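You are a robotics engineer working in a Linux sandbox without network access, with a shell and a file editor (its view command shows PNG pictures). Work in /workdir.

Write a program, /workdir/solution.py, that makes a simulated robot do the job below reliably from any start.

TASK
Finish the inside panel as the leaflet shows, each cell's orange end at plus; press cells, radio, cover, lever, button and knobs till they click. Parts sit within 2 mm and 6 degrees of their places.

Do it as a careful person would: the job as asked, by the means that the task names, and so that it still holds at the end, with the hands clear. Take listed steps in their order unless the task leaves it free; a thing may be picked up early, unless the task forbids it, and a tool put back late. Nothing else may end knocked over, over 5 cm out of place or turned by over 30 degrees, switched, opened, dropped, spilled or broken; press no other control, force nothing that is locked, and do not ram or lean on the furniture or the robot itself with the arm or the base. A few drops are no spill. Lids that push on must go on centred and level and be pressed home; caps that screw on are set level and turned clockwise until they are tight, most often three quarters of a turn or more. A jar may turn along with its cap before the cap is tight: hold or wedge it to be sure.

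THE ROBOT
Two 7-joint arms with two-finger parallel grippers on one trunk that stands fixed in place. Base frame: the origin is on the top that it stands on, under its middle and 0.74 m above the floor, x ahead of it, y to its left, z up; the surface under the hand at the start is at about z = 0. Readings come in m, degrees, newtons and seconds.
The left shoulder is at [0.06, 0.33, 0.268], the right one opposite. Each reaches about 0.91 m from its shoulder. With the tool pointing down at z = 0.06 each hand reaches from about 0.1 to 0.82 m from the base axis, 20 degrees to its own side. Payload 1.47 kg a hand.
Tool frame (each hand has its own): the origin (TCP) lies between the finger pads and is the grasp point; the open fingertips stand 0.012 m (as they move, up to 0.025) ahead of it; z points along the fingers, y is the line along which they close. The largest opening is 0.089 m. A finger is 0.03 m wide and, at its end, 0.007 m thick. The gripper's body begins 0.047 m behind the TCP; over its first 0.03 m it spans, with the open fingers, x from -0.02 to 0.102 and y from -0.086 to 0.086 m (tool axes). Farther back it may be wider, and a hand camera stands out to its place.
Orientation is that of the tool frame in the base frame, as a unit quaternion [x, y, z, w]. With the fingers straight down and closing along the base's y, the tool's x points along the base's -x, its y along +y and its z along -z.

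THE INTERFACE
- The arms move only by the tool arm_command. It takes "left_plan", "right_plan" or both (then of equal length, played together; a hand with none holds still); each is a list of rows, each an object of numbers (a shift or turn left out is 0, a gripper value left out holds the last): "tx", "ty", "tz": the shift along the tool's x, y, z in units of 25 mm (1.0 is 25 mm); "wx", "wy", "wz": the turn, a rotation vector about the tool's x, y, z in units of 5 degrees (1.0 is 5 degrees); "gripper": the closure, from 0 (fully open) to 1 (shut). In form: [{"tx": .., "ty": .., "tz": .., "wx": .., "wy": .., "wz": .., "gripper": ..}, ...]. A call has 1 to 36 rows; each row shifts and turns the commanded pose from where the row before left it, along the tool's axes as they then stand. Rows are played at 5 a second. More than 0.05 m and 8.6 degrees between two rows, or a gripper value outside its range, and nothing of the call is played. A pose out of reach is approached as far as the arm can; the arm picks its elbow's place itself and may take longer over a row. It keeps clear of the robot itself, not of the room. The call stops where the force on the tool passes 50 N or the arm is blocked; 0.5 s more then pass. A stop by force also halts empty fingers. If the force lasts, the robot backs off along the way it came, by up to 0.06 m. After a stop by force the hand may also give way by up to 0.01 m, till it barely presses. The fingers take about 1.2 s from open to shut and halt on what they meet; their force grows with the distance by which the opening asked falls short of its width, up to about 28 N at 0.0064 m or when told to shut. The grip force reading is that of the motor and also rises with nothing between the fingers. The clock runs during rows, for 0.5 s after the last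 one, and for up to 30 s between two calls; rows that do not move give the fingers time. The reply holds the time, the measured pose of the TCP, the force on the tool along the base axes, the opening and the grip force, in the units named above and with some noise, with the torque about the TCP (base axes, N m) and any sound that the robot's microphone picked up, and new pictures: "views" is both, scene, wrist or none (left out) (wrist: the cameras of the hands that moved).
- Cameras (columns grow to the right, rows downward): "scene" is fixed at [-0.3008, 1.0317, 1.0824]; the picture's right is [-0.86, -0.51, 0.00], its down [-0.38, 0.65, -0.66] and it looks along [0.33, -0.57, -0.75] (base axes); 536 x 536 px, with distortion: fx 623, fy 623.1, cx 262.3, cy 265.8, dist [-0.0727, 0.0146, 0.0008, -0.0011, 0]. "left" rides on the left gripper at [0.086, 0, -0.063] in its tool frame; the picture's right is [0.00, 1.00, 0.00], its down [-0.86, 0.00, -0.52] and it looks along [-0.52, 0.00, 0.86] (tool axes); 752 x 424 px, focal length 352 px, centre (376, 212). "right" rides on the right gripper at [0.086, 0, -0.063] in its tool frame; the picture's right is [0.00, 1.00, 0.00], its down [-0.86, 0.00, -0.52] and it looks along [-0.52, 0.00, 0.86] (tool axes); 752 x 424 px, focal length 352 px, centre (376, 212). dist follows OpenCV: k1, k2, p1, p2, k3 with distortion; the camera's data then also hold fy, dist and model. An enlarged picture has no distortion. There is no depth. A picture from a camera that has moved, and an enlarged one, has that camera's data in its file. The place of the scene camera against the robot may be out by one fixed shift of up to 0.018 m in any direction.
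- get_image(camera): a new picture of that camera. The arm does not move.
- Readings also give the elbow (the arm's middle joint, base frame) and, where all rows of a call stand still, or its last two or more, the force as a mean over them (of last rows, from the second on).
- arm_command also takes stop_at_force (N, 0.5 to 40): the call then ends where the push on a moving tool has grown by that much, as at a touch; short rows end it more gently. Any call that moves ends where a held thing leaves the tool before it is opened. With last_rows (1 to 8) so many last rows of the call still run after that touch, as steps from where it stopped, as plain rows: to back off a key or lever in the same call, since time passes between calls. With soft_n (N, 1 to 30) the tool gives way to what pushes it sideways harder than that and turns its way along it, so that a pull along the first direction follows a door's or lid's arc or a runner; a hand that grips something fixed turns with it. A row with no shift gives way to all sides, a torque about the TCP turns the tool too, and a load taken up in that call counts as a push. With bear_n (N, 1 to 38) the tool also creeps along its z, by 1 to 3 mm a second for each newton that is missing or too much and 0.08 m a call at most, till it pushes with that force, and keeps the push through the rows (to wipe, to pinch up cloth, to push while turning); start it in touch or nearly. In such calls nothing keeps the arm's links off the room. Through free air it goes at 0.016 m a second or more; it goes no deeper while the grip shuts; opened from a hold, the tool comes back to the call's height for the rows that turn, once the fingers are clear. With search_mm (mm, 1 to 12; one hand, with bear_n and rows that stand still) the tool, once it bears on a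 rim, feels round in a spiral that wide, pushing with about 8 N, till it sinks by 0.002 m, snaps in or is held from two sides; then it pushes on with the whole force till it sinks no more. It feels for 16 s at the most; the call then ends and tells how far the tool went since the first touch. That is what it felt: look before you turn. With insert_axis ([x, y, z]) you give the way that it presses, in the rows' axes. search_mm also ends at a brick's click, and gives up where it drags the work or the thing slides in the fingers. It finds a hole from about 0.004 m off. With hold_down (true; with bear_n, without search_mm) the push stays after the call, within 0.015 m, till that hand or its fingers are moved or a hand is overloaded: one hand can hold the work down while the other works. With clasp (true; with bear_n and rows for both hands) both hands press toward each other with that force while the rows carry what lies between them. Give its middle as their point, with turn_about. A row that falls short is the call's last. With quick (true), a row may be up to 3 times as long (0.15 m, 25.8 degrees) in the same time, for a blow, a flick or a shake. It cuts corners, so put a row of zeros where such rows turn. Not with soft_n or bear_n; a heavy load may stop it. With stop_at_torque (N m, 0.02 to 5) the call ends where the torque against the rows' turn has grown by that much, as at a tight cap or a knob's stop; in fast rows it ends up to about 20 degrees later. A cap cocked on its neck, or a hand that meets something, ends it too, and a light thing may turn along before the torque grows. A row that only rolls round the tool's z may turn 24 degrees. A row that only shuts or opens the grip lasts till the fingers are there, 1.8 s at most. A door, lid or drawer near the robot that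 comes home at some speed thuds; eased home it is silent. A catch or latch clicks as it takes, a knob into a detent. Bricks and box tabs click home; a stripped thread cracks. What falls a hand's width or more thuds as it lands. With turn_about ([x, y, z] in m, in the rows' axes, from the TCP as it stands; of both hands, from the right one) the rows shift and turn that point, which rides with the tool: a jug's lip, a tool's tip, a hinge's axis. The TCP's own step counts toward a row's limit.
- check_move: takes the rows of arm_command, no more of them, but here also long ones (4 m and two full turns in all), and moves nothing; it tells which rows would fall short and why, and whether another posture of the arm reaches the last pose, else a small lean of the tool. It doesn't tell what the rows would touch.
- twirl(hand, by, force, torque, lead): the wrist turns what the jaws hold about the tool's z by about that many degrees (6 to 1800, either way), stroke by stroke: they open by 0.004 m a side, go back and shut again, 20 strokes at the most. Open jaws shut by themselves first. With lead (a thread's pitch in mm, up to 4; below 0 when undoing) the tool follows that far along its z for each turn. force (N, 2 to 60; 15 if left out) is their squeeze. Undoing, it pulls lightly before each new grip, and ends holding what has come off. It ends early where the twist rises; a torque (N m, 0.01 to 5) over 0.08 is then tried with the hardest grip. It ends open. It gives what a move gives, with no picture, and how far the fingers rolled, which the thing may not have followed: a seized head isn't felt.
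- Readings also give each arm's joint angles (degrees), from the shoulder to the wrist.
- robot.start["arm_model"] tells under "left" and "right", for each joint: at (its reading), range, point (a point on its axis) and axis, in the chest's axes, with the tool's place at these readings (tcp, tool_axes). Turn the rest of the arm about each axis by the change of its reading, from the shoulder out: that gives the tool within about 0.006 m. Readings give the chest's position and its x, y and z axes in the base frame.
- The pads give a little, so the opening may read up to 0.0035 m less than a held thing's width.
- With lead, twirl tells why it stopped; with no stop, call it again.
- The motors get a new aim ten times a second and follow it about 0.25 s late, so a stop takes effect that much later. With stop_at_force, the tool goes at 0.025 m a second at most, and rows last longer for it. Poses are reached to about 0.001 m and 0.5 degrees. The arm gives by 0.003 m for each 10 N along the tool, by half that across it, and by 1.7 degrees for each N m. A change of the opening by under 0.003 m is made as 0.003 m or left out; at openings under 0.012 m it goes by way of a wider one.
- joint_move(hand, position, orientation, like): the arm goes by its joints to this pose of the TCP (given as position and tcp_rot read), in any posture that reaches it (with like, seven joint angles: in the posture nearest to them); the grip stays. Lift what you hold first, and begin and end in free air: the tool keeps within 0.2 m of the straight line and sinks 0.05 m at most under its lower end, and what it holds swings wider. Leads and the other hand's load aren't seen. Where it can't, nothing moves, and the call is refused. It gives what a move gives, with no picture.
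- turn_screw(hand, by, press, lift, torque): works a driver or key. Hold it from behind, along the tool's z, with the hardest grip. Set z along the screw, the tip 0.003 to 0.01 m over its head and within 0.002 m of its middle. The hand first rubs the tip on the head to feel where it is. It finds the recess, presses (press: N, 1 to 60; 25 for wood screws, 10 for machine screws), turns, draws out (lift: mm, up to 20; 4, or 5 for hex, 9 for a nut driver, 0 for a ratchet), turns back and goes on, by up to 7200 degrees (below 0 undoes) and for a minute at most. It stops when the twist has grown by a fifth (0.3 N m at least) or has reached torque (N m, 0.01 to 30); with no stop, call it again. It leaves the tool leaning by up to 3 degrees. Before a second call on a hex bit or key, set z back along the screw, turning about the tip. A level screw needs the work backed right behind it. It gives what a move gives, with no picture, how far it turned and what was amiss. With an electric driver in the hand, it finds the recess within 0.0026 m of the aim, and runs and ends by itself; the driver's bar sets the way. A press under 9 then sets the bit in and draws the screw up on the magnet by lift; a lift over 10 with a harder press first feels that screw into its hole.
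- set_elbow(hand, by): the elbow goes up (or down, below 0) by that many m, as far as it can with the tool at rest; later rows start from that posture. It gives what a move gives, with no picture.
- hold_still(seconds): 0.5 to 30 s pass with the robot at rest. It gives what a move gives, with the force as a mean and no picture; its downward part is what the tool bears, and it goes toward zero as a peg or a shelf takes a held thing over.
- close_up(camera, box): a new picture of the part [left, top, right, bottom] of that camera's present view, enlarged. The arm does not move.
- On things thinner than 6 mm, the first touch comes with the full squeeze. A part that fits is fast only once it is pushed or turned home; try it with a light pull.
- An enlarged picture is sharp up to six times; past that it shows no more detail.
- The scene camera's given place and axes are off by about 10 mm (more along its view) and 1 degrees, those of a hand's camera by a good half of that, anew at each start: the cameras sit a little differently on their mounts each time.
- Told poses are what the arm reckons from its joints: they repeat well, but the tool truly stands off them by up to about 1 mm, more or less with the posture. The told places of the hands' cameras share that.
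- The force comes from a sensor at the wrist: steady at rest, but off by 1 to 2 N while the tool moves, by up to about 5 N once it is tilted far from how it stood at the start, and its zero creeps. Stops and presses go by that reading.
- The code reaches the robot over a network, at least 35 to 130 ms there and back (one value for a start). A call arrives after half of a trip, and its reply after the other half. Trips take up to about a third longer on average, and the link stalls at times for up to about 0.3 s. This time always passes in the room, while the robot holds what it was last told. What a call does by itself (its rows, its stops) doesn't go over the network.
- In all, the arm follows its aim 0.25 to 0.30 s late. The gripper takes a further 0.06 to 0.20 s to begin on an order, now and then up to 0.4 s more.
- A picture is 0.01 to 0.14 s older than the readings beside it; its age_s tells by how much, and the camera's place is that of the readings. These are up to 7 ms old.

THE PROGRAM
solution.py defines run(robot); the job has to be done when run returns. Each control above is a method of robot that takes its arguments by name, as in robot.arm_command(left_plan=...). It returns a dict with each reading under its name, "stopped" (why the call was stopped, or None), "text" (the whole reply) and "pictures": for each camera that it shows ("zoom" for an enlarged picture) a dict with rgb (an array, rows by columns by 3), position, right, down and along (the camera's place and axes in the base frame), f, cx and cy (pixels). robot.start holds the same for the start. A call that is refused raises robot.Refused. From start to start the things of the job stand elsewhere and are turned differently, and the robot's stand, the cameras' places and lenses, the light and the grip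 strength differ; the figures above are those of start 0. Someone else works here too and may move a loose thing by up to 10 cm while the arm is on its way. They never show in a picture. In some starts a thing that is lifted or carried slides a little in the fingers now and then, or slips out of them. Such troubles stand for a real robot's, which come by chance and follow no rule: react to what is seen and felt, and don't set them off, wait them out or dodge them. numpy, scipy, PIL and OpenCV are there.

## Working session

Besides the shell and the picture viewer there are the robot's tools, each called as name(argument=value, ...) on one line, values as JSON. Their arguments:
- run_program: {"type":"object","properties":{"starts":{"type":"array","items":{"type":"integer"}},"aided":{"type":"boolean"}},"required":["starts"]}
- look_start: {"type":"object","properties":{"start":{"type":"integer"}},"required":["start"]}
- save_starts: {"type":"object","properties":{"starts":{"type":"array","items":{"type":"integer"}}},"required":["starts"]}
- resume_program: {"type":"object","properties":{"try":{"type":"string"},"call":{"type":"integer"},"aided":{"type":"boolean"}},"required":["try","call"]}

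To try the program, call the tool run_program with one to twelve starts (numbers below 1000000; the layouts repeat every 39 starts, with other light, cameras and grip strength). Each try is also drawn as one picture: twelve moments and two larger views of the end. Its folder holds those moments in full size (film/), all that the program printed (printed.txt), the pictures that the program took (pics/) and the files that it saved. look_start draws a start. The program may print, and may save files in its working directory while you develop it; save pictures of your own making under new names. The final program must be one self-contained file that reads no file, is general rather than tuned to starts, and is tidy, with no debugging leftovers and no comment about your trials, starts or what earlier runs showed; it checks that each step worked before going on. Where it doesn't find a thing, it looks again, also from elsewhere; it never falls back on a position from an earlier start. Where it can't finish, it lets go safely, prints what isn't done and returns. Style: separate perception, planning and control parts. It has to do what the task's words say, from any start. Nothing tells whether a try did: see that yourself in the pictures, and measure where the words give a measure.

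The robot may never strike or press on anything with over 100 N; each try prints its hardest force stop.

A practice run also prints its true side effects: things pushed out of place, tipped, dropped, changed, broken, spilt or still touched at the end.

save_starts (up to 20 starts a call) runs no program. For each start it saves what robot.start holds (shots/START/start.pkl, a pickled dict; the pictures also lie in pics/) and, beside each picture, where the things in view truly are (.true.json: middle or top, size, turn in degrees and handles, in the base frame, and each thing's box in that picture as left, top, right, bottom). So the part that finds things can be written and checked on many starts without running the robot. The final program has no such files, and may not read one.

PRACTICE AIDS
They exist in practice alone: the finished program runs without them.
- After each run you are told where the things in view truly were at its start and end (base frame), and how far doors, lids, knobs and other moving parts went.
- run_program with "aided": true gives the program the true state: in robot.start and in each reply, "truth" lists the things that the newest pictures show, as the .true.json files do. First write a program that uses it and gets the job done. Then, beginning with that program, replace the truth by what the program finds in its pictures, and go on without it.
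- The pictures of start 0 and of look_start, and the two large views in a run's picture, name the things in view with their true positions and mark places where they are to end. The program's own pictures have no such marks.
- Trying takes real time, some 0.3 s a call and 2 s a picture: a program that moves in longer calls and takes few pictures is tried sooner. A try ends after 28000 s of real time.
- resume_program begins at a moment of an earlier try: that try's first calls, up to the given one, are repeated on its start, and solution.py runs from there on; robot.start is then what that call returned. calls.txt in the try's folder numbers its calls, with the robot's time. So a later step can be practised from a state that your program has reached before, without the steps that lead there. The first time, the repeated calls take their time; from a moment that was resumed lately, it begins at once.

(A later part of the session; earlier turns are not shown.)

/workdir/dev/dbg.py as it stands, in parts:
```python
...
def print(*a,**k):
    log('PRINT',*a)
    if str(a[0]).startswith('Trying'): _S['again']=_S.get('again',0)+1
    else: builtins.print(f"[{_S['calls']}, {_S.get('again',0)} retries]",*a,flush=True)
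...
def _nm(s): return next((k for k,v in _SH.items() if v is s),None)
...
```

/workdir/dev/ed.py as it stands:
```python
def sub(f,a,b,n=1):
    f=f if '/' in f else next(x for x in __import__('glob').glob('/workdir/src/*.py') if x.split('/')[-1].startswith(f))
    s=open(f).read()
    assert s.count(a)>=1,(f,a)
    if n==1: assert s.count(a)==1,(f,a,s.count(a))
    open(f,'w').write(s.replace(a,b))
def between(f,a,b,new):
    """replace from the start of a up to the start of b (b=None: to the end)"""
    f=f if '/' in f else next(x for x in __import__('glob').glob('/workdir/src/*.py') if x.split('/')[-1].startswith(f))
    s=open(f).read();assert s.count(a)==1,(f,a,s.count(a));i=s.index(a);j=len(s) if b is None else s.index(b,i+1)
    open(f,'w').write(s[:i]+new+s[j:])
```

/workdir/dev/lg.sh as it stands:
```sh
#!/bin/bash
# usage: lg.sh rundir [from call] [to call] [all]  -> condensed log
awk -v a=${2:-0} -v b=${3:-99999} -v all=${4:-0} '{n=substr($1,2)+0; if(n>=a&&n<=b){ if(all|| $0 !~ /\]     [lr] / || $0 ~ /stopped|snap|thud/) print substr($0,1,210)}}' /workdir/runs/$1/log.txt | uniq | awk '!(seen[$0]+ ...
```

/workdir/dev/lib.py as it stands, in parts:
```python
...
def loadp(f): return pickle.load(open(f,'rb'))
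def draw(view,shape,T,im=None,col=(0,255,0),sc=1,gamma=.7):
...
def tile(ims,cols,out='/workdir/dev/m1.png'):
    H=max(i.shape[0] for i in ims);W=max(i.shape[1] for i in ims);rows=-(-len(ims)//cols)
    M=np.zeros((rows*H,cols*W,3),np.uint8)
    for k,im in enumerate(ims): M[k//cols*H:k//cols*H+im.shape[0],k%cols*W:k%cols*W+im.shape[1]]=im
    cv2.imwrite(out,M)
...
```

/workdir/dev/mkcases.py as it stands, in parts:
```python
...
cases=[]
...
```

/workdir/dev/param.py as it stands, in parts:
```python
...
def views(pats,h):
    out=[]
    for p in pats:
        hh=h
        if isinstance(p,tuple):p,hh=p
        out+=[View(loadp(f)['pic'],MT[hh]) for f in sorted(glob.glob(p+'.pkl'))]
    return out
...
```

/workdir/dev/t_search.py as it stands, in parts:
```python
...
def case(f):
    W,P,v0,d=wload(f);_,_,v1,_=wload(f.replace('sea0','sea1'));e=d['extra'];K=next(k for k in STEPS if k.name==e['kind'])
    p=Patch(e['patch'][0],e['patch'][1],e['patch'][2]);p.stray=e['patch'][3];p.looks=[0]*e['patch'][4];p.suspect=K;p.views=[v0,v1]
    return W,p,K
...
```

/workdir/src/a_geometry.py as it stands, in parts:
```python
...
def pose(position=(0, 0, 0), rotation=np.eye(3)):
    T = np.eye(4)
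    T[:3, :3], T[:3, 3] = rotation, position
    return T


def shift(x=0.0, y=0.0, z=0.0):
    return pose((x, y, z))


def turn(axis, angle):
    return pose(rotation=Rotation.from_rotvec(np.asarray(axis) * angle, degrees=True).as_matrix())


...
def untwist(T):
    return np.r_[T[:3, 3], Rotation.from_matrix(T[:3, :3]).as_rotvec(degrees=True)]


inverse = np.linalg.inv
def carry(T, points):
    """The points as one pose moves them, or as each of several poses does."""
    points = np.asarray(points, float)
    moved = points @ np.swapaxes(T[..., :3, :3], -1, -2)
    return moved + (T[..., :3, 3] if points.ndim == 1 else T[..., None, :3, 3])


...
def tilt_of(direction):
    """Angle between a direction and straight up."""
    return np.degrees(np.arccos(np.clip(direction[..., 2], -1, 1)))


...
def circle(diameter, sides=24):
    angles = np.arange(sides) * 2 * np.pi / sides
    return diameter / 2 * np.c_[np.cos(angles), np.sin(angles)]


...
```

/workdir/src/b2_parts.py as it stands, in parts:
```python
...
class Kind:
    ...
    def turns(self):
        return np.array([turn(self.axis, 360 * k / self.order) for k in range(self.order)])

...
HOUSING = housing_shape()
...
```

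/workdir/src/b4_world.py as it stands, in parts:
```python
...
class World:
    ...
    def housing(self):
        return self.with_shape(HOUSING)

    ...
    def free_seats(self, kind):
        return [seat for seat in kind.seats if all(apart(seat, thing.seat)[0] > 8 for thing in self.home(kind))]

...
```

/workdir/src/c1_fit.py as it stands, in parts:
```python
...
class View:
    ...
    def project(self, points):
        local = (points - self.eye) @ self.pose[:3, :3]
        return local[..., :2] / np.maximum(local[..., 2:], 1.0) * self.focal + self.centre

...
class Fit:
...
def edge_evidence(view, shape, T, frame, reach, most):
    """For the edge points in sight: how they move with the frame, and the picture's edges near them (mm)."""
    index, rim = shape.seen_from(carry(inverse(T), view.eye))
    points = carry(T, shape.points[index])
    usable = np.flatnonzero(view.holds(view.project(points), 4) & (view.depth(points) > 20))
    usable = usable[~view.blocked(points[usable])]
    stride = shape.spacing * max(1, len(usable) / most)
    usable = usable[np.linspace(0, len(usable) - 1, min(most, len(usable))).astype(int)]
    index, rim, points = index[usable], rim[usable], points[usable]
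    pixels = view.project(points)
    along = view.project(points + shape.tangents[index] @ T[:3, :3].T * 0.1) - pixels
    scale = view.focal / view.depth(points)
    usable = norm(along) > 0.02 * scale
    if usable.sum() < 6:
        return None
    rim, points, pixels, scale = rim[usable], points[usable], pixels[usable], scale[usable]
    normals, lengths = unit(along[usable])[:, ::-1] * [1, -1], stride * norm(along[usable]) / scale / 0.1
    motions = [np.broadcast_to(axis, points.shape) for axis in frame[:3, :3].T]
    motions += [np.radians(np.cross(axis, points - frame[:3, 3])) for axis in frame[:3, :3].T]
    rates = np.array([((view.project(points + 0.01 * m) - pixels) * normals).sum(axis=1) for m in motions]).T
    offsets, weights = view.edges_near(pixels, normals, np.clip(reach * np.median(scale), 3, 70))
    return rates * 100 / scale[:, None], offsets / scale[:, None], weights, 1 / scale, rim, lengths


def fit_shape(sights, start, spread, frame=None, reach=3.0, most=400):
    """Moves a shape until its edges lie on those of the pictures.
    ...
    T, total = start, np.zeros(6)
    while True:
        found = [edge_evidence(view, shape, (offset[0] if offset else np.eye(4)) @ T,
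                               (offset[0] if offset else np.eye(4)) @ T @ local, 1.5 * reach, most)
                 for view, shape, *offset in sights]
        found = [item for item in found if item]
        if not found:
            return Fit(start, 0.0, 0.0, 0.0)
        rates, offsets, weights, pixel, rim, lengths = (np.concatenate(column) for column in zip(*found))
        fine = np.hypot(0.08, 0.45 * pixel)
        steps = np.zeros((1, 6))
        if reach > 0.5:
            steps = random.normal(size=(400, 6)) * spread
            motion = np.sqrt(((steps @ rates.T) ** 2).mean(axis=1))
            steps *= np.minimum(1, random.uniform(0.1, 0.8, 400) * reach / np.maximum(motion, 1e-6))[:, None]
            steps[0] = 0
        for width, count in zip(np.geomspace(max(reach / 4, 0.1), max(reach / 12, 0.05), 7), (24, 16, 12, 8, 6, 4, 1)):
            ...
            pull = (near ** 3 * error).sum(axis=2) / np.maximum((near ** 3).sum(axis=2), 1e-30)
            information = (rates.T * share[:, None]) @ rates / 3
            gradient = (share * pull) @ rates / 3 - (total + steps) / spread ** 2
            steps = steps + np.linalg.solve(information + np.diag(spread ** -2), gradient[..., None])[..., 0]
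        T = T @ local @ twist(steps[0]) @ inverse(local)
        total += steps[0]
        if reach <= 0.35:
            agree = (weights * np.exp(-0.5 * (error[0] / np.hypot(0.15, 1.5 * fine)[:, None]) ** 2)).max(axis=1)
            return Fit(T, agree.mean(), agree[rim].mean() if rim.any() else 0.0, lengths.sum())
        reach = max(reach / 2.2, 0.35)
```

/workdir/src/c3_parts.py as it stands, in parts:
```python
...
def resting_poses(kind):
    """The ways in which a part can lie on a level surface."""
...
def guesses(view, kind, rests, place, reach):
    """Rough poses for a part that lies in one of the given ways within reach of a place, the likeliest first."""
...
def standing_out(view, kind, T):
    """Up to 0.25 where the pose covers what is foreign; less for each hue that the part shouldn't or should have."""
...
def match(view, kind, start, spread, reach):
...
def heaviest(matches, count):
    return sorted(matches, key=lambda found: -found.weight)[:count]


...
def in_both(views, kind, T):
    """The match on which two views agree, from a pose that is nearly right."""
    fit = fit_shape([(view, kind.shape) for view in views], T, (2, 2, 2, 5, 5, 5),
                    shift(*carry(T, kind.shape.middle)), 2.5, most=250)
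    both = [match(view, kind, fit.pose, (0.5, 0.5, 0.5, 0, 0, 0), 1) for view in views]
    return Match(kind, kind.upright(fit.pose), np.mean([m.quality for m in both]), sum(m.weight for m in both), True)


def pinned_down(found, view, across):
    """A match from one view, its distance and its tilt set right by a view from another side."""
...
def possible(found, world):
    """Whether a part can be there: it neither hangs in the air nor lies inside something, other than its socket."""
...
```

```bash
cd /workdir && n=$(grep -m1 "ADVANCE button" runs/046_start284/log.txt | sed 's/\[\([0-9]*\).*/\1/'); grep PRINT runs/046_start284/log.txt | cut -c1-120; dev/lg.sh 046_start284 $n $((n+32)) 1 | cut -c1-185 | head -60
```

```text
[100 192.8] PRINT Trying again: the carrier lies a little otherwise than it seemed.
[282 529.0] PRINT Trying again: the cassette slipped out of the fingers.
[381 749.0] PRINT Trying again: the button slipped out of the fingers.
[664 2913.9] PRINT Stopped, as the button is nowhere to be seen. Not fitted: button, privacy knob, thumb knob.
[665 2946.5] PRINT end clock 2946.5 cpu 2813 wall 5892
[361 684.4]     l rows6  p [271.3 162.1 153.5] e [-0.4  0.4 -0.2] gap 0.0 F [ 0.1 -0.1 -0.4]   
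[361 684.4]   pressed; clicks 1
[361 684.4] ADVANCE button
[361 684.4]   plan_look 1s left cost 5.2 tilt 10 w 88.8 open 89 short 0.0 grip [ 252.9  204.5  165.1 -170.8   45.8   14.9]
[362 686.9]     l grip 0.00 p [271.4 162.1 153. ] e [-0.3  0.4 -0.7] gap 88.8 F [ 0.3 -0.2 -0.4]   
[363 688.8]     l joint_move p [252.6 205.  165.5] e [-0.3  0.5  0.4] gap 88.8 F [ 0.7 -0.4 -0.7]   
[364 688.8]   recognise 8s [188. 242.] [24. 24.] ['thumb knob', 'button', 'privacy knob'] -> ('button', 0.96, False, array([186.3, 241.6,   7.3]), 180, None)
[364 688.8]   plan_take 16s right cost 24.5 tilt 15 w 8.0 open 22 short 0.0 grip [   3.1    0.8  -22.2  -21.6   -2.8 -163.7]
[365 714.5]     r grip 0.75 p [ 103.7 -830.7  366.1] e [0.  0.4 0.2] gap 22.1 F [0.2 0.  0.1]   
[366 716.8]     l joint_move p [360.3 548.7 327.4] e [0.5 0.4 0.4] gap 88.8 F [ 0.2  0.  -0.9]   
[367 719.1]     l joint_move p [-71.1 815.9 366.1] e [-0.9 -0.1  0.2] gap 88.8 F [ 0.5 -0.4 -0.8]   
[368 722.5]     r joint_move p [ 434.6 -361.2  184.9] e [0.2 0.1 0.1] gap 22.1 F [0.3 0.  0.2]   
[369 724.9]     r joint_move p [174.8  27.  184.9] e [-0.3 -0.7  0.1] gap 22.1 F [0.2 0.1 0. ]   
[370 726.5]     r joint_move p [199.1 237.5  94.4] e [ 0.5 -0.5 -0.2] gap 22.1 F [ 0.5 -0.3  0.1]   
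[372 726.5]   confirm button [ 0.4 -0.8  0.1 -0.1 -0.   0.9] 0.99 [186.7 240.9   7.4]
[373 728.9]     r rows3  p [192.3 239.3  71.7] e [-0.5  0.   0.1] gap 22.1 F [0.1 0.1 0.3]   
[374 731.7]     r rows10 stop_at_force=6 p [183.7 241.5  36.8] e [ 0.  -0.2 -0.1] gap 22.1 F [0.3 0.  0.4]   
[375 733.3]     r grip 1.00 p [183.8 241.4  36.6] e [ 0.1 -0.3 -0.3] gap 8.0 F [ 0.3 -0.1  0.2]   
[376 735.4]     r rows8  p [183.7 241.9  91.8] e [-0.1  0.5  0.2] gap 7.6 F [ 0.3 -0.1  0.1]   
[377 735.4]   in hand button [-0.5  0.1 -0.2 -0.6 -0.2  1. ] sup 0.84 0.85
[377 735.4] ADVANCE button
[377 735.4]   plan_put 0s None
[377 735.4]   plan_exchange 3s ('right cost 0.0 tilt 93 w 8.0 open 16 short 0.0 grip [   2.6    0.4  -21.6  -21.    -4.  -164.6]', 'left cost 0.0 tilt 88 w 20.6 open 29 short 0.0 grip [
[378 740.4]     l joint_move p [104.5 830.6 366. ] e [ 0.6 -0.6  0.1] gap 88.8 F [ 0.1 -0.1 -1.2]   
[379 745.1]     r joint_move p [168.1 118.5 172.4] e [ 0.6 -0.2  0.8] gap 7.6 F [0.5 0.2 0.5]   
[381 749.0]   !! joint_move the button slipped out of the fingers
[381 749.0] PRINT Trying again: the button slipped out of the fingers.
[381 749.0] ADVANCE button
[382 749.0]   look round False []
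[382 749.0]   plan_look 1s right cost 3.7 tilt 5 w 88.8 open 89 short 0.0 grip [ 429.    79.2  179.4  124.7 -124.7    5.4]
[383 751.8]     r grip 0.00 p [197.1  32.9 141.9] e [0. 0. 0.] gap 88.8 F [0.3 0.1 0.6]   
[384 753.1]     r joint_move p [308.9  57.2 176.9] e [0.4 0.6 0.4] gap 88.8 F [0.4 0.  0.4]   
[385 755.2]     r joint_move p [428.6  78.8 179.5] e [-0.4 -0.4  0.1] gap 88.8 F [ 0.2 -0.1  0.1]   
[386 755.2]   recognise 8s [429. 113.] [30. 30.] ['privacy knob', 'thumb knob'] -> ('privacy knob', 0.85, False, array([424.5, 109.8,  13.1]), 0, None)
[387 765.9]     r joint_move p [ 418.7 -228.1  361.7] e [-0.1  0.4 -0. ] gap 88.8 F [0.1 0.  0.3]   
[388 768.1]     r joint_move p [ 291.7 -622.1  362.2] e [-0.8 -0.6  0.5] gap 88.8 F [-0.1 -0.2  0.1]   
[389 770.4]     r joint_move p [ 105.6 -830.5  365.9] e [ 1.9  0.6 -0. ] gap 88.8 F [0.  0.1 0.2]   
[390 773.4]     l joint_move p [474.7 438.3 394.8] e [0.1 1.3 0.3] gap 88.8 F [ 0.2 -0.3 -0.6]   
[391 775.7]     l joint_move p [259.1  33.8 353.8] e [-0.7  0.2  0.3] gap 88.8 F [ 0.4 -0.1 -0.8]   
[393 777.6]     l joint_move p [417.5 325.6 353.4] e [ 0.1  1.8 -0.1] gap 88.8 F [ 0.3 -0.3 -0.8]   
```

```bash
cd /workdir && dev/lg.sh 046_start278 72 83 1 | cut -c1-170; dev/lg.sh 046_start278 150 450 | grep -E "PRINT|SURVEY|radio -> \(|confirm|plan_take|plan_push|plan_put|plan_press|stopped|in hand|lowered" | cut -c1-170 | head -60; ls runs/046_start278/v008[35]*jpg
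```

```text
[72 141.9]   in hand radio [-0.6 -0.   0.3 -0.   0.5  0.1] sup 0.95 0.95
[72 141.9] ADVANCE radio
[72 141.9]   plan_put 0s left cost 0.9 tilt 1 w 9.9 open 14 short 0 grip [ -1.   -0.   43.4   0.1 179.3   0.1]
[73 145.1]     r joint_move p [ 441.2 -525.2  319.8] e [0.3 0.8 0.8] gap 36.0 F [ 0.1 -0.6 -0.3]   
[74 147.0]     r joint_move p [ 103.5 -829.6  365.8] e [-0.6  1.4 -0.4] gap 36.0 F [ 0.6 -0.2 -0.2]   
[75 149.2]     l joint_move p [271.7  25.7 149.3] e [ 0.1  0.  -0. ] gap 9.9 F [-0.5  0.1 -0.1]   
[77 153.8]   !! joint_move the radio slipped out of the fingers
[77 153.8] PRINT Trying again: the radio slipped out of the fingers.
[77 153.8] ADVANCE radio
[77 153.8]   plan_look 1s left cost 3.7 tilt 5 w 88.8 open 89 short 0.0 grip [299.3  94.2 214.4 172.5 -46.2   7.5]
[78 156.5]     l grip 0.00 p [271.  111.1 108.3] e [ 0.  -0.1 -0.1] gap 88.8 F [-0.2  0.3  0. ]   
[79 157.8]     l joint_move p [298.8  94.1 214.8] e [-0.5 -0.1  0.4] gap 88.8 F [-0.3  0.1 -0.4]   
[80 157.8]   look round True [([270.0, 111.0], [25.0, 28.0])]
[81 157.8]   plan_look 1s left cost 3.8 tilt 5 w 88.8 open 89 short 0.0 grip [ 286.9  140.4  214.4 -153.6  -88.7   -6.7]
[82 161.3]     l joint_move p [287.2 140.4 214.1] e [ 0.3  0.  -0.3] gap 88.8 F [-0.1  0.  -0.2]   
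[83 161.3]   search 19s [270.  111.1  35. ] [25. 28.] radio -> (0.66, array([244.9,  73.3,  48.8]), 19, [0.3, 1.0])
[83 161.3]   plan_look 1s left cost 3.8 tilt 5 w 88.8 open 89 short 0.0 grip [ 253.1   81.8  214.4   87.8 -152.1    3.8]
[189 677.2]   search 23s [269.3 275.9  35. ] [25. 28.] radio -> (0.63, array([314.9, 258.7,  36.3]), 172, [-1.0, -1.0])
[191 703.7]   search 12s [270.   25.9  20. ] [25. 28.] radio -> (0.71, array([312.9,  22.5,  34.8]), 175, [-1.0, -1.0])
[191 703.7]   plan_take 1s left cost 7.0 tilt 6 w 10.0 open 24 short 0.0 grip [ -0.    0.   37.9   0.  180.    0. ]
[195 722.5]   confirm radio [ 1.9 -1.9  0.9  0.2 -2.5 -0.3] 0.85 [314.5  20.8  35.8]
[200 731.6] PRINT Trying again: the fingers missed the radio.
[224 816.9] SURVEY 6s [('EASEL', [601.0, 155.0]), ('FIXTURE', [270.0, 151.0]), ('HOUSING', [270.0, 151.0]), ('PARTS_BOARD', [301.0, 494.0]), ('CELL_BOARD', [171.0, -153.0
[375 2024.9]   plan_take 1s left cost 7.6 tilt 8 w 10.0 open 24 short 0.0 grip [ -0.    0.   37.9   0.  180.    0. ]
[379 2058.7]   confirm radio [ 0.6 -3.5  3.  -0.  -1.9 -0. ] 0.74 [315.7 255.6  39.3]
[379 2058.7] PRINT Trying again: the radio lies a little otherwise than it seemed.
[379 2058.7]   plan_take 1s right cost 7.6 tilt 6 w 10.0 open 24 short 0.0 grip [ -0.    0.   37.9 180.    0.    0. ]
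[387 2072.2]   confirm radio [-0.4  2.4 -0.9  0.5 -1.4 -0.2] 0.8 [315.3 258.   38.4]
[392 2081.7] PRINT Trying again: the fingers missed the radio.
[397 2087.6]   search 30s [315.4 258.   13. ] [25.  28.3] radio -> (0.64, array([313.8, 215.1,  34.1]), 179, [-1.0, 0.3])
[400 2124.0]   plan_take 1s right cost 5.0 tilt 2 w 10.0 open 24 short 0.0 grip [ -0.    0.   40.9 180.    0.    0. ]
[405 2159.8]   confirm radio [-4.2  0.3 -1.1 -0.1  2.1  0.4] 0.69 [309.8 215.   32.9]
[405 2159.8] PRINT Trying again: the radio lies a little otherwise than it seemed.
[405 2159.8]   plan_take 1s right cost 5.1 tilt 4 w 10.0 open 24 short 0.0 grip [ -0.    0.   40.9 180.    0.    0. ]
[407 2159.8]   confirm radio [-0.5 -1.1 -0.7 -0.7 -1.6 -0.2] 0.64 [309.3 213.9  32.2]
[412 2170.2] PRINT Trying again: the fingers missed the radio.
[421 2212.2]   plan_take 1s right cost 7.4 tilt 19 w 10.0 open 24 short 0.0 grip [ -0.    0.   37.9 180.    0.    0. ]
[425 2247.5]   confirm radio [-0.5 -0.9 -0.9  0.7  2.5 -0.2] 0.68 [244.3  72.4  48. ]
[430 2256.6] PRINT Trying again: the fingers missed the radio.
[438 2264.8]   search 29s [244.5  72.4  20. ] [25.  28.3] radio -> (0.67, array([228.4,  79.2,  39.4]), 162, [-1.0, 0.5])
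[442 2314.4]   search 160s [244.5  72.4  20. ] [25.  28.3] radio -> (0.67, array([228.7,  34.3,  40.3]), 19, [-0.7, 0.2])
[445 2347.7] PRINT Stopped, as the radio is nowhere to be seen. Not fitted: radio, carrier, cell, cover, cassette, spindle, lever, button, privacy knob, thumb knob.
[448 2384.0] PRINT end clock 2384.0 cpu 3022 wall 5659
runs/046_start278/v0083_sea0_radio.jpg
runs/046_start278/v0083_sea1_radio.jpg
runs/046_start278/v0085_sea0_radio.jpg
runs/046_start278/v0085_sea1_radio.jpg
```

```bash
cd /workdir && python3 - <<'E'
import cv2,numpy as np
R='runs/046_start278/'
ims=[cv2.imread(R+f) for f in('v0083_sea0_radio.jpg','v0083_sea1_radio.jpg','v0085_sea1_radio.jpg','v0195_pre_radio.jpg')]
H=max(i.shape[0] for i in ims);W=max(i.shape[1] for i in ims)
M=np.zeros((2*H,2*W,3),np.uint8)
for k,i in enumerate(ims): M[k//2*H:k//2*H+i.shape[0],k%2*W:k%2*W+i.shape[1]]=i
cv2.imwrite('dev/m1.png',M)
E
cat dev/t_search.py | head -30; sed -n 1,124p src/c1_fit.py
```

```text
exec(open('dev/lib.py').read())
def case(f):
    W,P,v0,d=wload(f);_,_,v1,_=wload(f.replace('sea0','sea1'));e=d['extra'];K=next(k for k in STEPS if k.name==e['kind'])
    p=Patch(e['patch'][0],e['patch'][1],e['patch'][2]);p.stray=e['patch'][3];p.looks=[0]*e['patch'][4];p.suspect=K;p.views=[v0,v1]
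    return W,p,K
def err(K,T,U):
    flips=[np.eye(4)]+([K.badge.flip] if K.badge else [])+([shift(z=40)@turn(X,180)] if K is SPINDLE else [])
    c=K.shape.corners
    return min(norm(carry(T@f@s,c)-carry(U,c)).max() for s in K.turns for f in flips)
if __name__=='__main__' and sys.argv[0].endswith('t_search.py'):
    k,n=int(sys.argv[1]),int(sys.argv[2]);flt=sys.argv[3] if len(sys.argv)>3 else ''
    for f,T in [c for c in loadp('dev/cases.pkl') if (flt=='P' and c[1] is not None) or (flt=='A' and c[1] is None) or (flt not in 'PA' and flt in c[0]) or not flt][k::n]:
        W,p,K=case(f);t=time.process_time();r=search(p.views,p,K,W)
        print(f[5:-4].replace('_sea0','').replace('start',''),'L%d'%len(p.looks),'stray' if p.stray else '','P' if T is not None else 'A','%.0fs'%(time.process_time()-t),r and round(r.quality,2),r and T is not None and 'err %.1f'%err(K,r.pose,T),flush=True)


# ======================================================================================
# Perception: pictures and the fitting of shapes to them
# ======================================================================================

class View:
    """A hand camera's picture with the pose of the tool and of the camera (x to the right, y down, z along)."""

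    def __init__(self, picture, tcp, mount, gains):
        axes = Rotation.from_matrix(np.array([picture[k] for k in ('right', 'down', 'along')]).T).as_matrix()
        self.tool = pose(tcp, axes @ CAMERA[:3, :3].T)
        self.pose = self.tool @ mount
        self.focal = float(picture['f'])
        self.centre = np.array([picture['cx'], picture['cy']]) - 0.5
        self.rgb, self.gains = np.asarray(picture['rgb']), gains
        self.size = np.array(self.rgb.shape[1::-1])
        self.blockers = []      # (shape, pose) of what is known to stand in the picture
        self.foreign = None     # for each pixel, how unlike the bare ground it is
        self.taken = None       # for each pixel, whether it shows something on which no part can lie

    def tone(self):
        return 255 * ((self.rgb * self.gains).astype(np.float32) / 255) ** 0.7

    def colour(self):
        """For each pixel, in logarithms: how much bluer than red it is, how poor in green, and how bright."""
        levels = np.log(cv2.GaussianBlur((self.rgb * self.gains).astype(np.float32), (0, 0), 1.5) + 8)
        return levels @ np.array([[-1, 1, 1 / 3], [0, -2, 1 / 3], [1, 1, 1 / 3]], np.float32)

    def placed(self, T):
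        """The same picture as if the camera had this pose, with nothing in the way."""
        view = copy.copy(self)
        view.pose, view.blockers = T, []
        return view

    def window(self, point, pitch, half):
        """A square piece of the view round a point, with one pixel for each pitch mm there."""
        scale = self.depth(point) / self.focal / pitch
        view, offset = copy.copy(self), half - scale * self.project(point)
        view.focal, view.centre, view.size = scale * self.focal, scale * self.centre + offset, np.full(2, 2 * half + 1)
        for layer in ('tone', 'foreign', 'taken'):
            smooth = cv2.GaussianBlur(getattr(self, layer), (0, 0), 0.4 / scale)
            setattr(view, layer, cv2.warpAffine(smooth, np.c_[scale * np.eye(2), offset], view.size,
                                                borderMode=cv2.BORDER_REPLICATE))
        return view

    @property
    def eye(self):
        return self.pose[:3, 3]

    def depth(self, points):
        return (points - self.eye) @ self.pose[:3, 2]

    def project(self, points):
        local = (points - self.eye) @ self.pose[:3, :3]
        return local[..., :2] / np.maximum(local[..., 2:], 1.0) * self.focal + self.centre

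    def rays(self, pixels):
        flat = (np.asarray(pixels, float) - self.centre) / self.focal
        return np.concatenate([flat, np.ones_like(flat[..., :1])], axis=-1) @ self.pose[:3, :3].T

    def on_level(self, pixels, z):
        rays = self.rays(pixels)
        return self.eye + rays * ((z - self.eye[2]) / np.minimum(rays[..., 2:], -1e-3))

    def holds(self, pixels, margin=0.0):
        return ((pixels >= margin) & (pixels <= self.size - 1 - margin)).all(axis=-1)

    def blocked(self, points, skin=-0.5):
        """Whether one of the shapes known to be in the picture hides each point."""
        hidden = np.zeros(len(points), bool)
        for shape, T in self.blockers:
            back = inverse(T)
            hidden |= shape.hides(carry(back, points), carry(back, self.eye), skin)
        return hidden

    def cover(self, placed, margin=0.0, shrink=1):
        """The pixels that the (shape, pose) pairs cover, with a margin in mm, in a picture so many times smaller."""
        mask = np.zeros(self.size[::-1] // shrink, np.uint8)
        for shape, T in placed:
            for solid in shape.solids:
                corners = carry(inverse(self.pose) @ T, solid.corners)
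                front, back = corners[corners[:, 2] > 30], corners[corners[:, 2] <= 30, None]
                cuts = front + (back - front) * (front[:, 2:] - 30) / (front[:, 2:] - back[..., 2:])
                corners = np.r_[front, cuts.reshape(-1, 3)]
                if margin:
                    corners = (corners[:, None] + at_height(circle(2 * margin, 8), 0)).reshape(-1, 3)
                if len(corners):
                    pixels = (corners[:, :2] / corners[:, 2:] * self.focal + self.centre + 0.5) / shrink - 0.5
                    cv2.fillConvexPoly(mask, cv2.convexHull((pixels * 4).round().astype(np.int32)), 1, shift=2)
        return mask > 0

    @staticmethod
    def sample(image, pixels):
        grid = pixels.reshape(len(pixels), -1, 2).astype(np.float32)
        values = cv2.remap(image, grid[..., 0], grid[..., 1], cv2.INTER_LINEAR, borderMode=cv2.BORDER_REPLICATE)
        return values.reshape(*pixels.shape[:-1], *image.shape[2:])

    def edges_near(self, pixels, normals, reach, keep=5):
        """Offsets (pixels along the normals) and weights of the strongest edges near each pixel."""
        offsets = np.arange(-int(reach) - 4, int(reach) + 4.1, 0.5)
        along = normals[:, ::-1] * [1, -1]
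        lines = pixels[:, None] + offsets[:, None] * normals[:, None]
        profile = sum(self.sample(self.tone, lines + k * along[:, None]) for k in (-2, -1, 0, 1, 2)) / 5
        slope = 2 * norm(ndimage.gaussian_filter1d(profile, 1.4, axis=1, order=1))
        before, here, after = slope[:, 5:-7], slope[:, 6:-6], slope[:, 7:-5]
        broad = ndimage.minimum_filter1d(slope, 13, axis=1)[:, 6:-6]
        strength = np.where((here > before) & (here >= after), np.maximum(here - broad - 1.0, 0), 0)
        place = offsets[6:-6] + 0.25 * (before - after) / np.minimum(before - 2 * here + after, -1e-6)
        best = np.argsort(-strength, axis=1)[:, :keep]
        strength = np.take_along_axis(strength, best, axis=1)
        return np.take_along_axis(place, best, axis=1), strength / (strength + 3.0)


@dataclass
class Fit:
    pose: np.ndarray
    support: float              # share of the edges in sight that the pictures confirm
    outline: float              # the same for the outline alone
    length: float               # of the edges in sight, as they appear
```

View /workdir/dev/m1.png

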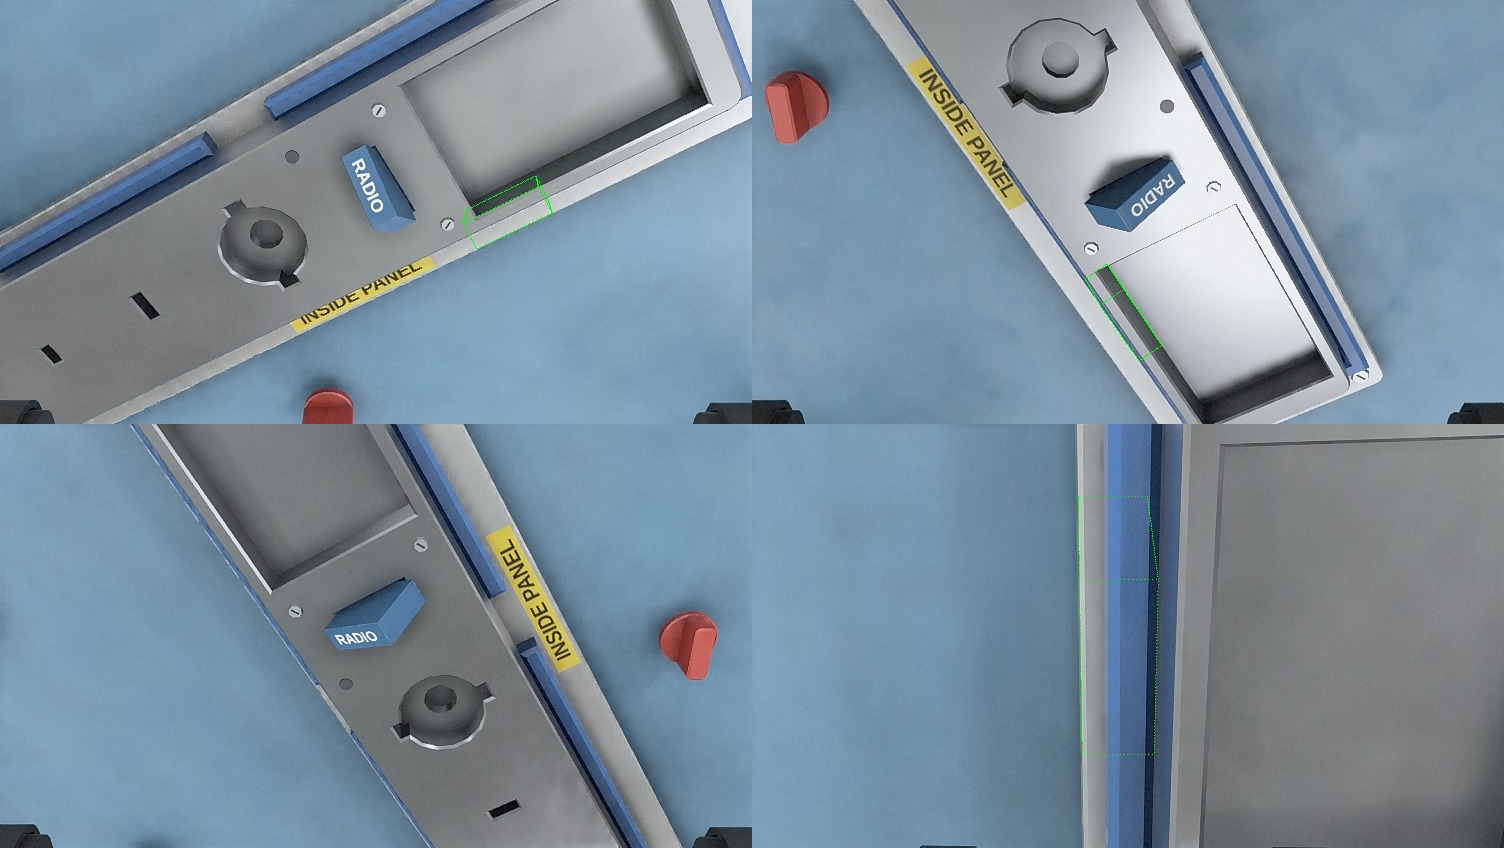

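```bash
cd /workdir && cat > /tmp/t.py <<'E'
exec(open('/workdir/dev/t_search.py').read())
W,p,K=case('runs/046_start278/v0083_sea0_radio.pkl')
seats=[shift(z=h)@W.housing.pose@s@sp for s in W.free_seats(K) for h in np.linspace(0,K.lead,3) for sp in K.turns[:2]]
ims=[]
for view,across in (p.views[::-1],p.views):
    for T in seats[::2]:
        m=match(view,K,T,(2,2,2,7,7,6),K.shape.radius/5);e=pinned_down(m,view,across);b=in_both((view,across),K,m.pose)
        print('rough',round(m.quality,2),round(m.weight,1),untwist(inverse(seats[0])@m.pose).round(1),'so',round(standing_out(view,K,m.pose),2),'| pinned',round(e.quality,2),round(e.weight,1),untwist(inverse(seats[0])@e.pose).round(1),possible(e,W),'| both',round(b.quality,2))
    st=guesses(view,K,resting_poses(K),np.r_[p.pose[:2,3],35],40)[:12]
    print([(round(m.quality,2),round(m.weight,1),carry(m.pose,K.shape.middle).round().tolist()) for m in heaviest([match(view,K,T,(2,2,2,7,7,6),K.shape.radius/5) for T in st],4)])
E
OMP_NUM_THREADS=1 python3 /tmp/t.py 2>&1 | sed 's/np.float64//g'
```

```text
rough 0.63 2.5 [-0.9  2.5 -2.5 -1.  -3.   0.9] so 0.12 | pinned 0.51 2.9 [-0.6  5.6 -1.8  4.8 -3.1  1.3] True | both 0.51
rough 0.56 2.1 [ 1.1  2.3  5.3  2.5 -1.6  1.6] so 0.12 | pinned 0.56 3.7 [-1.6 -0.5 -3.6  5.5 -1.8 -0.3] True | both 0.53
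rough 0.53 2.1 [-0.1  0.2 14.8 -1.6  0.7 -0.3] so 0.12 | pinned 0.48 2.4 [-1.6 -4.8  1.2 -1.6  2.2  0.1] True | both 0.38
[((0.91), (6.6), [245.0, 74.0, 49.0]), ((0.78), (6.2), [313.0, 114.0, 45.0]), ((0.76), (5.9), [314.0, 135.0, 48.0]), ((0.86), (5.0), [314.0, 134.0, 44.0])]
rough 0.62 2.5 [ 0.7  2.3  0.3 11.8 -3.  -0.9] so 0.12 | pinned 0.58 3.7 [-5.6  0.8 -9.2  1.   3.9 -1.6] True | both 0.55
rough 0.57 2.2 [ -2.1  -4.3   8.8 -10.7   3.3  -7.9] so 0.12 | pinned 0.5 2.9 [-1.6 -3.2  6.8 -8.6  3.1 -7.8] True | both 0.45
rough 0.49 1.7 [-1.9 -1.7 15.7 -1.1  0.8 -4.1] so 0.12 | pinned 0.47 2.9 [-1.4 -3.2 21.7  0.9  4.1  0.1] True | both 0.36
[((0.66), (3.3), [276.0, 107.0, 48.0]), ((0.64), (3.0), [277.0, 107.0, 50.0]), ((0.62), (3.0), [277.0, 107.0, 50.0]), ((0.55), (2.9), [319.0, 108.0, 48.0])]
```

```bash
cd /workdir && cat > /tmp/t.py <<'E'
exec(open('/workdir/dev/t_search.py').read())
W,p,K=case('runs/046_start278/v0083_sea0_radio.pkl');W2,p2,_=case('runs/046_start278/v0085_sea0_radio.pkl')
T=shift(z=6.5)@W.housing.pose@K.seats[0];ims=[]
for v in p.views+p2.views[1:]:
    im=draw(v,HOUSING,W.housing.pose,sc=3,col=(0,0,255));im=draw(v,K.shape,T,im,sc=3)
    c=(v.project(T[:3,3]+[0,0,15])*3).astype(int);ims.append(im[c[1]-230:c[1]+230,c[0]-250:c[0]+250])
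    print([_nm(s) for s,_ in v.blockers],round(match(v,K,T,(.3,.3,.3,.3,.3,.3),1).quality,2))
tile(ims,3)
E
OMP_NUM_THREADS=1 python3 /tmp/t.py 2>&1 | sed 's/np.float64//g'
```

```text
[None, None, 'spindle', 'thumb knob', 'button', 'MAST', 'ARM_FOOT', 'ARM_FOOT', 'PARTS_BOARD', 'CELL_BOARD', 'POCKET_WALLS'] 0.32
[None, None, 'spindle', 'thumb knob', 'button', 'MAST', 'ARM_FOOT', 'ARM_FOOT', 'PARTS_BOARD', 'CELL_BOARD', 'POCKET_WALLS'] 0.45
[None, None, 'spindle', 'thumb knob', 'button', 'MAST', 'ARM_FOOT', 'ARM_FOOT', 'PARTS_BOARD', 'CELL_BOARD', 'POCKET_WALLS'] 0.35
```

View /workdir/dev/m1.png

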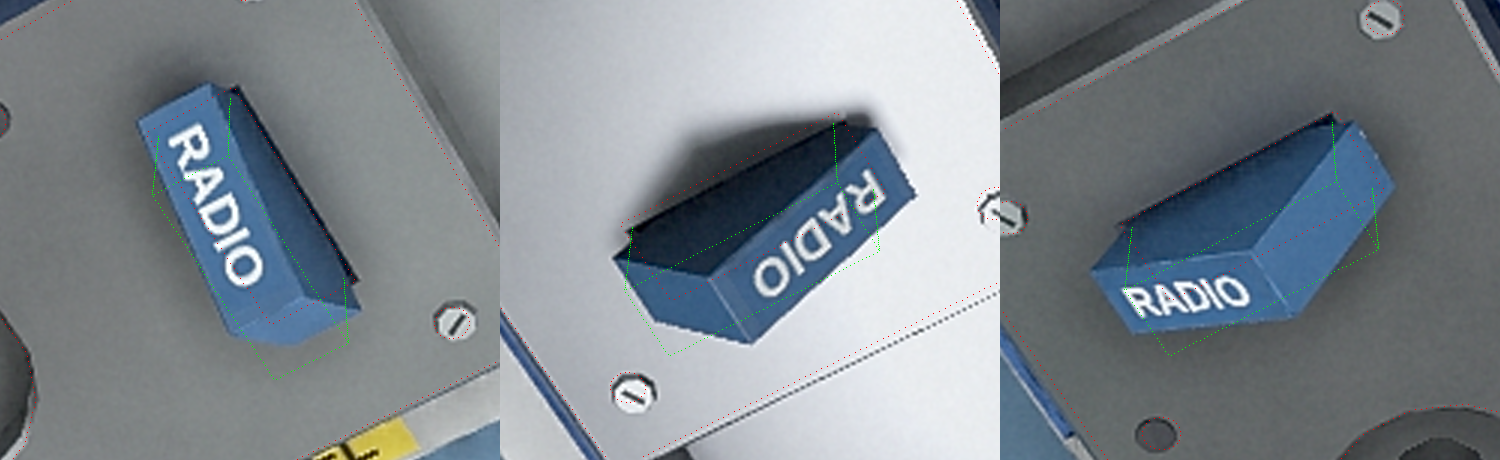

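```bash
cd /workdir && python3 - <<'E'
exec(open('/workdir/dev/ed.py').read())
sub('c1','''    length: float               # of the edges in sight, as they appear
''','''    length: float               # of the edges in sight, as they appear
    weakest: float = 0.0        # the support for the edges that run the way that is confirmed least
''')
sub('c1','''            return Fit(T, agree.mean(), agree[rim].mean() if rim.any() else 0.0, lengths.sum())
''','''            facing = (normals @ circle(2, 16)[:8].T) ** 6
            return Fit(T, agree.mean(), agree[rim].mean() if rim.any() else 0.0, lengths.sum(),
                       ((agree @ facing + 1) / (facing.sum(axis=0) + 2)).min())
''')
sub('c1','''    return rates * 100 / scale[:, None], offsets / scale[:, None], weights, 1 / scale, rim, lengths
''','''    return rates * 100 / scale[:, None], offsets / scale[:, None], weights, 1 / scale, rim, lengths, normals
''')
sub('c1','''rates, offsets, weights, pixel, rim, lengths = (''','''rates, offsets, weights, pixel, rim, lengths, normals = (''')
E
grep -n -A4 "^def circle" src/a_geometry.py; cat dev/mkcases.py | cut -c1-200; cat > /tmp/t.py <<'E'
exec(open('/workdir/dev/t_search.py').read())
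W,p,K=case('runs/046_start278/v0083_sea0_radio.pkl');S=W.housing.pose@K.seats[0]
for a in (20,40,60,-20,-40,-60):
    T=shift(*S[:2,3],39)@turn(Y,a)@shift(*-K.shape.middle)
    m=match(p.views[1],K,T,(2,2,2,7,7,6),K.shape.radius/5);e=pinned_down(m,p.views[1],p.views[0])
    print(a,round(m.quality,2),round(m.weight,1),round(e.quality,2),round(e.weight,1),carry(e.pose,K.shape.middle).round(1),round(float(tilt_of(e.pose[:3,2]))),possible(e,W))
def weak(v,K,T): return fit_shape([(v,K.shape)],T,(.5,.5,.5,0,0,0),shift(*carry(T,K.shape.middle)),1,most=250).weakest
C=loadp('dev/cases.pkl');print(len(C),sum(T is not None for f,T in C))
print('true',sorted((round(float(min(weak(v,case(f)[2],T) for v in case(f)[1].views)),2),case(f)[2].name[:4]) for f,T in C if T is not None))
for f in sorted(glob.glob('runs/046_start278/v*sea0*.pkl')+glob.glob('runs/046_start284/v*sea0*.pkl')+glob.glob('runs/042_start27[27]/v*sea0*.pkl')+glob.glob('runs/045*/v*sea0*.pkl')):
    d=loadp(f)
    if d['items']:
        W,p,K=case(f);T=d['items'][0][1];print(f[5:-4],carry(T,K.shape.middle).round(),[round(float(weak(v,K,T)),2) for v in p.views])
E
OMP_NUM_THREADS=1 timeout 500 python3 /tmp/t.py 2>&1 | sed 's/np.float64//g' | cut -c1-1200
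```

```text
88:def circle(diameter, sides=24):
89-    angles = np.arange(sides) * 2 * np.pi / sides
90-    return diameter / 2 * np.c_[np.cos(angles), np.sin(angles)]
91-
92-
exec(open('dev/lib.py').read())
cases=[]
for r in sorted(glob.glob('runs/02[6-9]*')+glob.glob('runs/0[3-9]*')):
    absent=0
    for f in sorted(glob.glob(r+'/v*_sea0_*.pkl')):
        n=int(f.split('/v')[1][:4]);name=f.split('sea0_')[1][:-4];d=loadp(f);place=d['extra']['patch'][0][:3,3]
        num=lambda g:int(g.split('/v')[1][:4])
        ins=[g for g in sorted(glob.glob(f'{r}/v*_in_{name}.pkl')) if num(g)>n]
        pre=[g for g in sorted(glob.glob(f'{r}/v*_pre_{name}.pkl')) if ins and n<num(g)<num(ins[0])]
        T=loadp(pre[-1])['items'][0][1] if pre else None
        if 'start190' in r and name=='radio': T=loadp(r+'/v0071_sea1_radio.pkl')['items'][0][1] if n>54 else T
        K=next(k for k in STEPS if k.name==name.replace('_',' '))
        if T is not None and norm(carry(T,K.shape.middle)[:2]-place[:2])>45+K.shape.radius*.4: T=None
        if T is None:
            absent+=1
            if absent>3 and absent%12: continue
        cases.append((f,T))
pickle.dump(cases,open('dev/cases.pkl','wb'))
print(len(cases),sum(T is not None for f,T in cases))
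20 1.04 7.3 0.96 12.7 [270.5 110.3  39.7] 36 False
40 1.04 7.3 0.96 12.7 [270.5 110.3  39.7] 36 False
60 0.7 3.5 0.96 12.7 [270.5 110.3  39.7] 36 False
-20 0.67 3.1 0.6 3.9 [268.4 105.9  28.3] 29 False
-40 0.81 4.9 0.75 8.5 [268.4 110.3  39.3] 54 False
-60 0.87 5.4 0.75 8.5 [268.4 110.3  39.3] 54 False
114 52
true [(0.06, 'leve'), (0.06, 'leve'), (0.09, 'radi'), (0.11, 'leve'), (0.17, 'leve'), (0.18, 'leve'), (0.18, 'leve'), (0.26, 'radi'), (0.3, 'leve'), (0.36, 'carr'), (0.37, 'radi'), (0.43, 'thum'), (0.46, 'leve'), (0.48, 'cass'), (0.49, 'thum'), (0.52, 'cove'), (0.53, 'cove'), (0.53, 'cove'), (0.54, 'carr'), (0.58, 'carr'), (0.59, 'butt'), (0.6, 'cass'), (0.6, 'cell'), (0.6, 'radi'), (0.61, 'cass'), (0.61, 'leve'), (0.62, 'radi'), (0.62, 'radi'), (0.62, 'radi'), (0.63, 'cass'), (0.63, 'cove'), (0.64, 'carr'), (0.64, 'cove'), (0.64, 'leve'), (0.64, 'radi'), (0.64, 'radi'), (0.65, 'butt'), (0.66, 'priv'), (0.66, 'radi'), (0.66, 'radi'), (0.66, 'radi'), (0.67, 'radi'), (0.68, 'cove'), (0.69, 'cass'), (0.69, 'cove'), (0.7, 'butt'), (0.7, 'cove'), (0.7, 'leve'), (0.7, 'radi'), (0.71, 'radi'), (0.72, 'butt'), (0.75, 'butt')]
042_start272/v0396_sea0_thumb_knob [284. 353.  21.] [0.12, 0.47]
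042_start272/v0398_sea0_thumb_knob [287. 348.  22.] [0.12, 0.47]
042_start272/v0424_sea0_thumb_knob [284. 351.  21.] [0.25, 0.46]
042_start272/v0451_sea0_thumb_knob [285. 354.  23.] [0.2, 0.54]
042_start272/v0569_sea0_thumb_knob [289. 353.  22.] [0.58, 0.2]
042_start277/v0202_sea0_cell [ 234. -299.   38.] [0.61, 0.34]
042_start277/v0207_sea0_cell [ 235. -299.   39.] [0.35, 0.55]
042_start277/v0209_sea0_cell [ 235. -299.   39.] [0.31, 0.57]
045_start277/v0211_sea0_carrier [ 229. -310.   39.] [0.48, 0.44]
045_start277/v0214_sea0_carrier [ 230. -309.   41.] [0.42, 0.55]
045_start277/v0274_sea0_lever [284. 190.  15.] [0.66, 0.63]
045_start277/v0291_sea0_carrier [ 235. -311.   32.] [0.23, 0.27]
045_start277/v0384_sea0_carrier [ 236. -309.   39.] [0.39, 0.38]
045_start277/v0392_sea0_carrier [ 235. -309.   39.] [0.56, 0.52]
045_start277/v0408_sea0_carrier [ 236. -310.   40.] [0.46, 0.59]
045_start277/v0437_sea0_lever [284. 190.  17.] [0.51, 0.53]
045_start277/v0545_sea0_carrier [ 238. -310.   40.] [0.4, 0.59]
045_start277/v0609_sea0_cell [ 222. -277.   30.] [0.28, 0.64]
046_start278/v0083_sea0_radio [245.  73.  49.] [0.11, 0.25]
046_start278/v0160_sea0_lever [355. 320.  13.] [0.77, 0.61]
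046_start278/v0189_sea0_radio [315. 259.  36.] [0.2, 0.16]
046_start278/v0191_sea0_radio [313.  23.  35.] [0.16, 0.21]
046_start278/v0372_sea0_lever [355. 320.  12.] [0.74, 0.72]
046_start278/v0397_sea0_radio [314. 215.  34.] [0.06, 0.13]
046_start278/v0438_sea0_radio [228.  79.  39.] [0.08, 0.27]
046_start278/v0442_sea0_radio [229.  34.  40.] [0.15, 0.21]
046_start284/v0287_sea0_cassette [343. 226.   9.] [0.61, 0.72]
```

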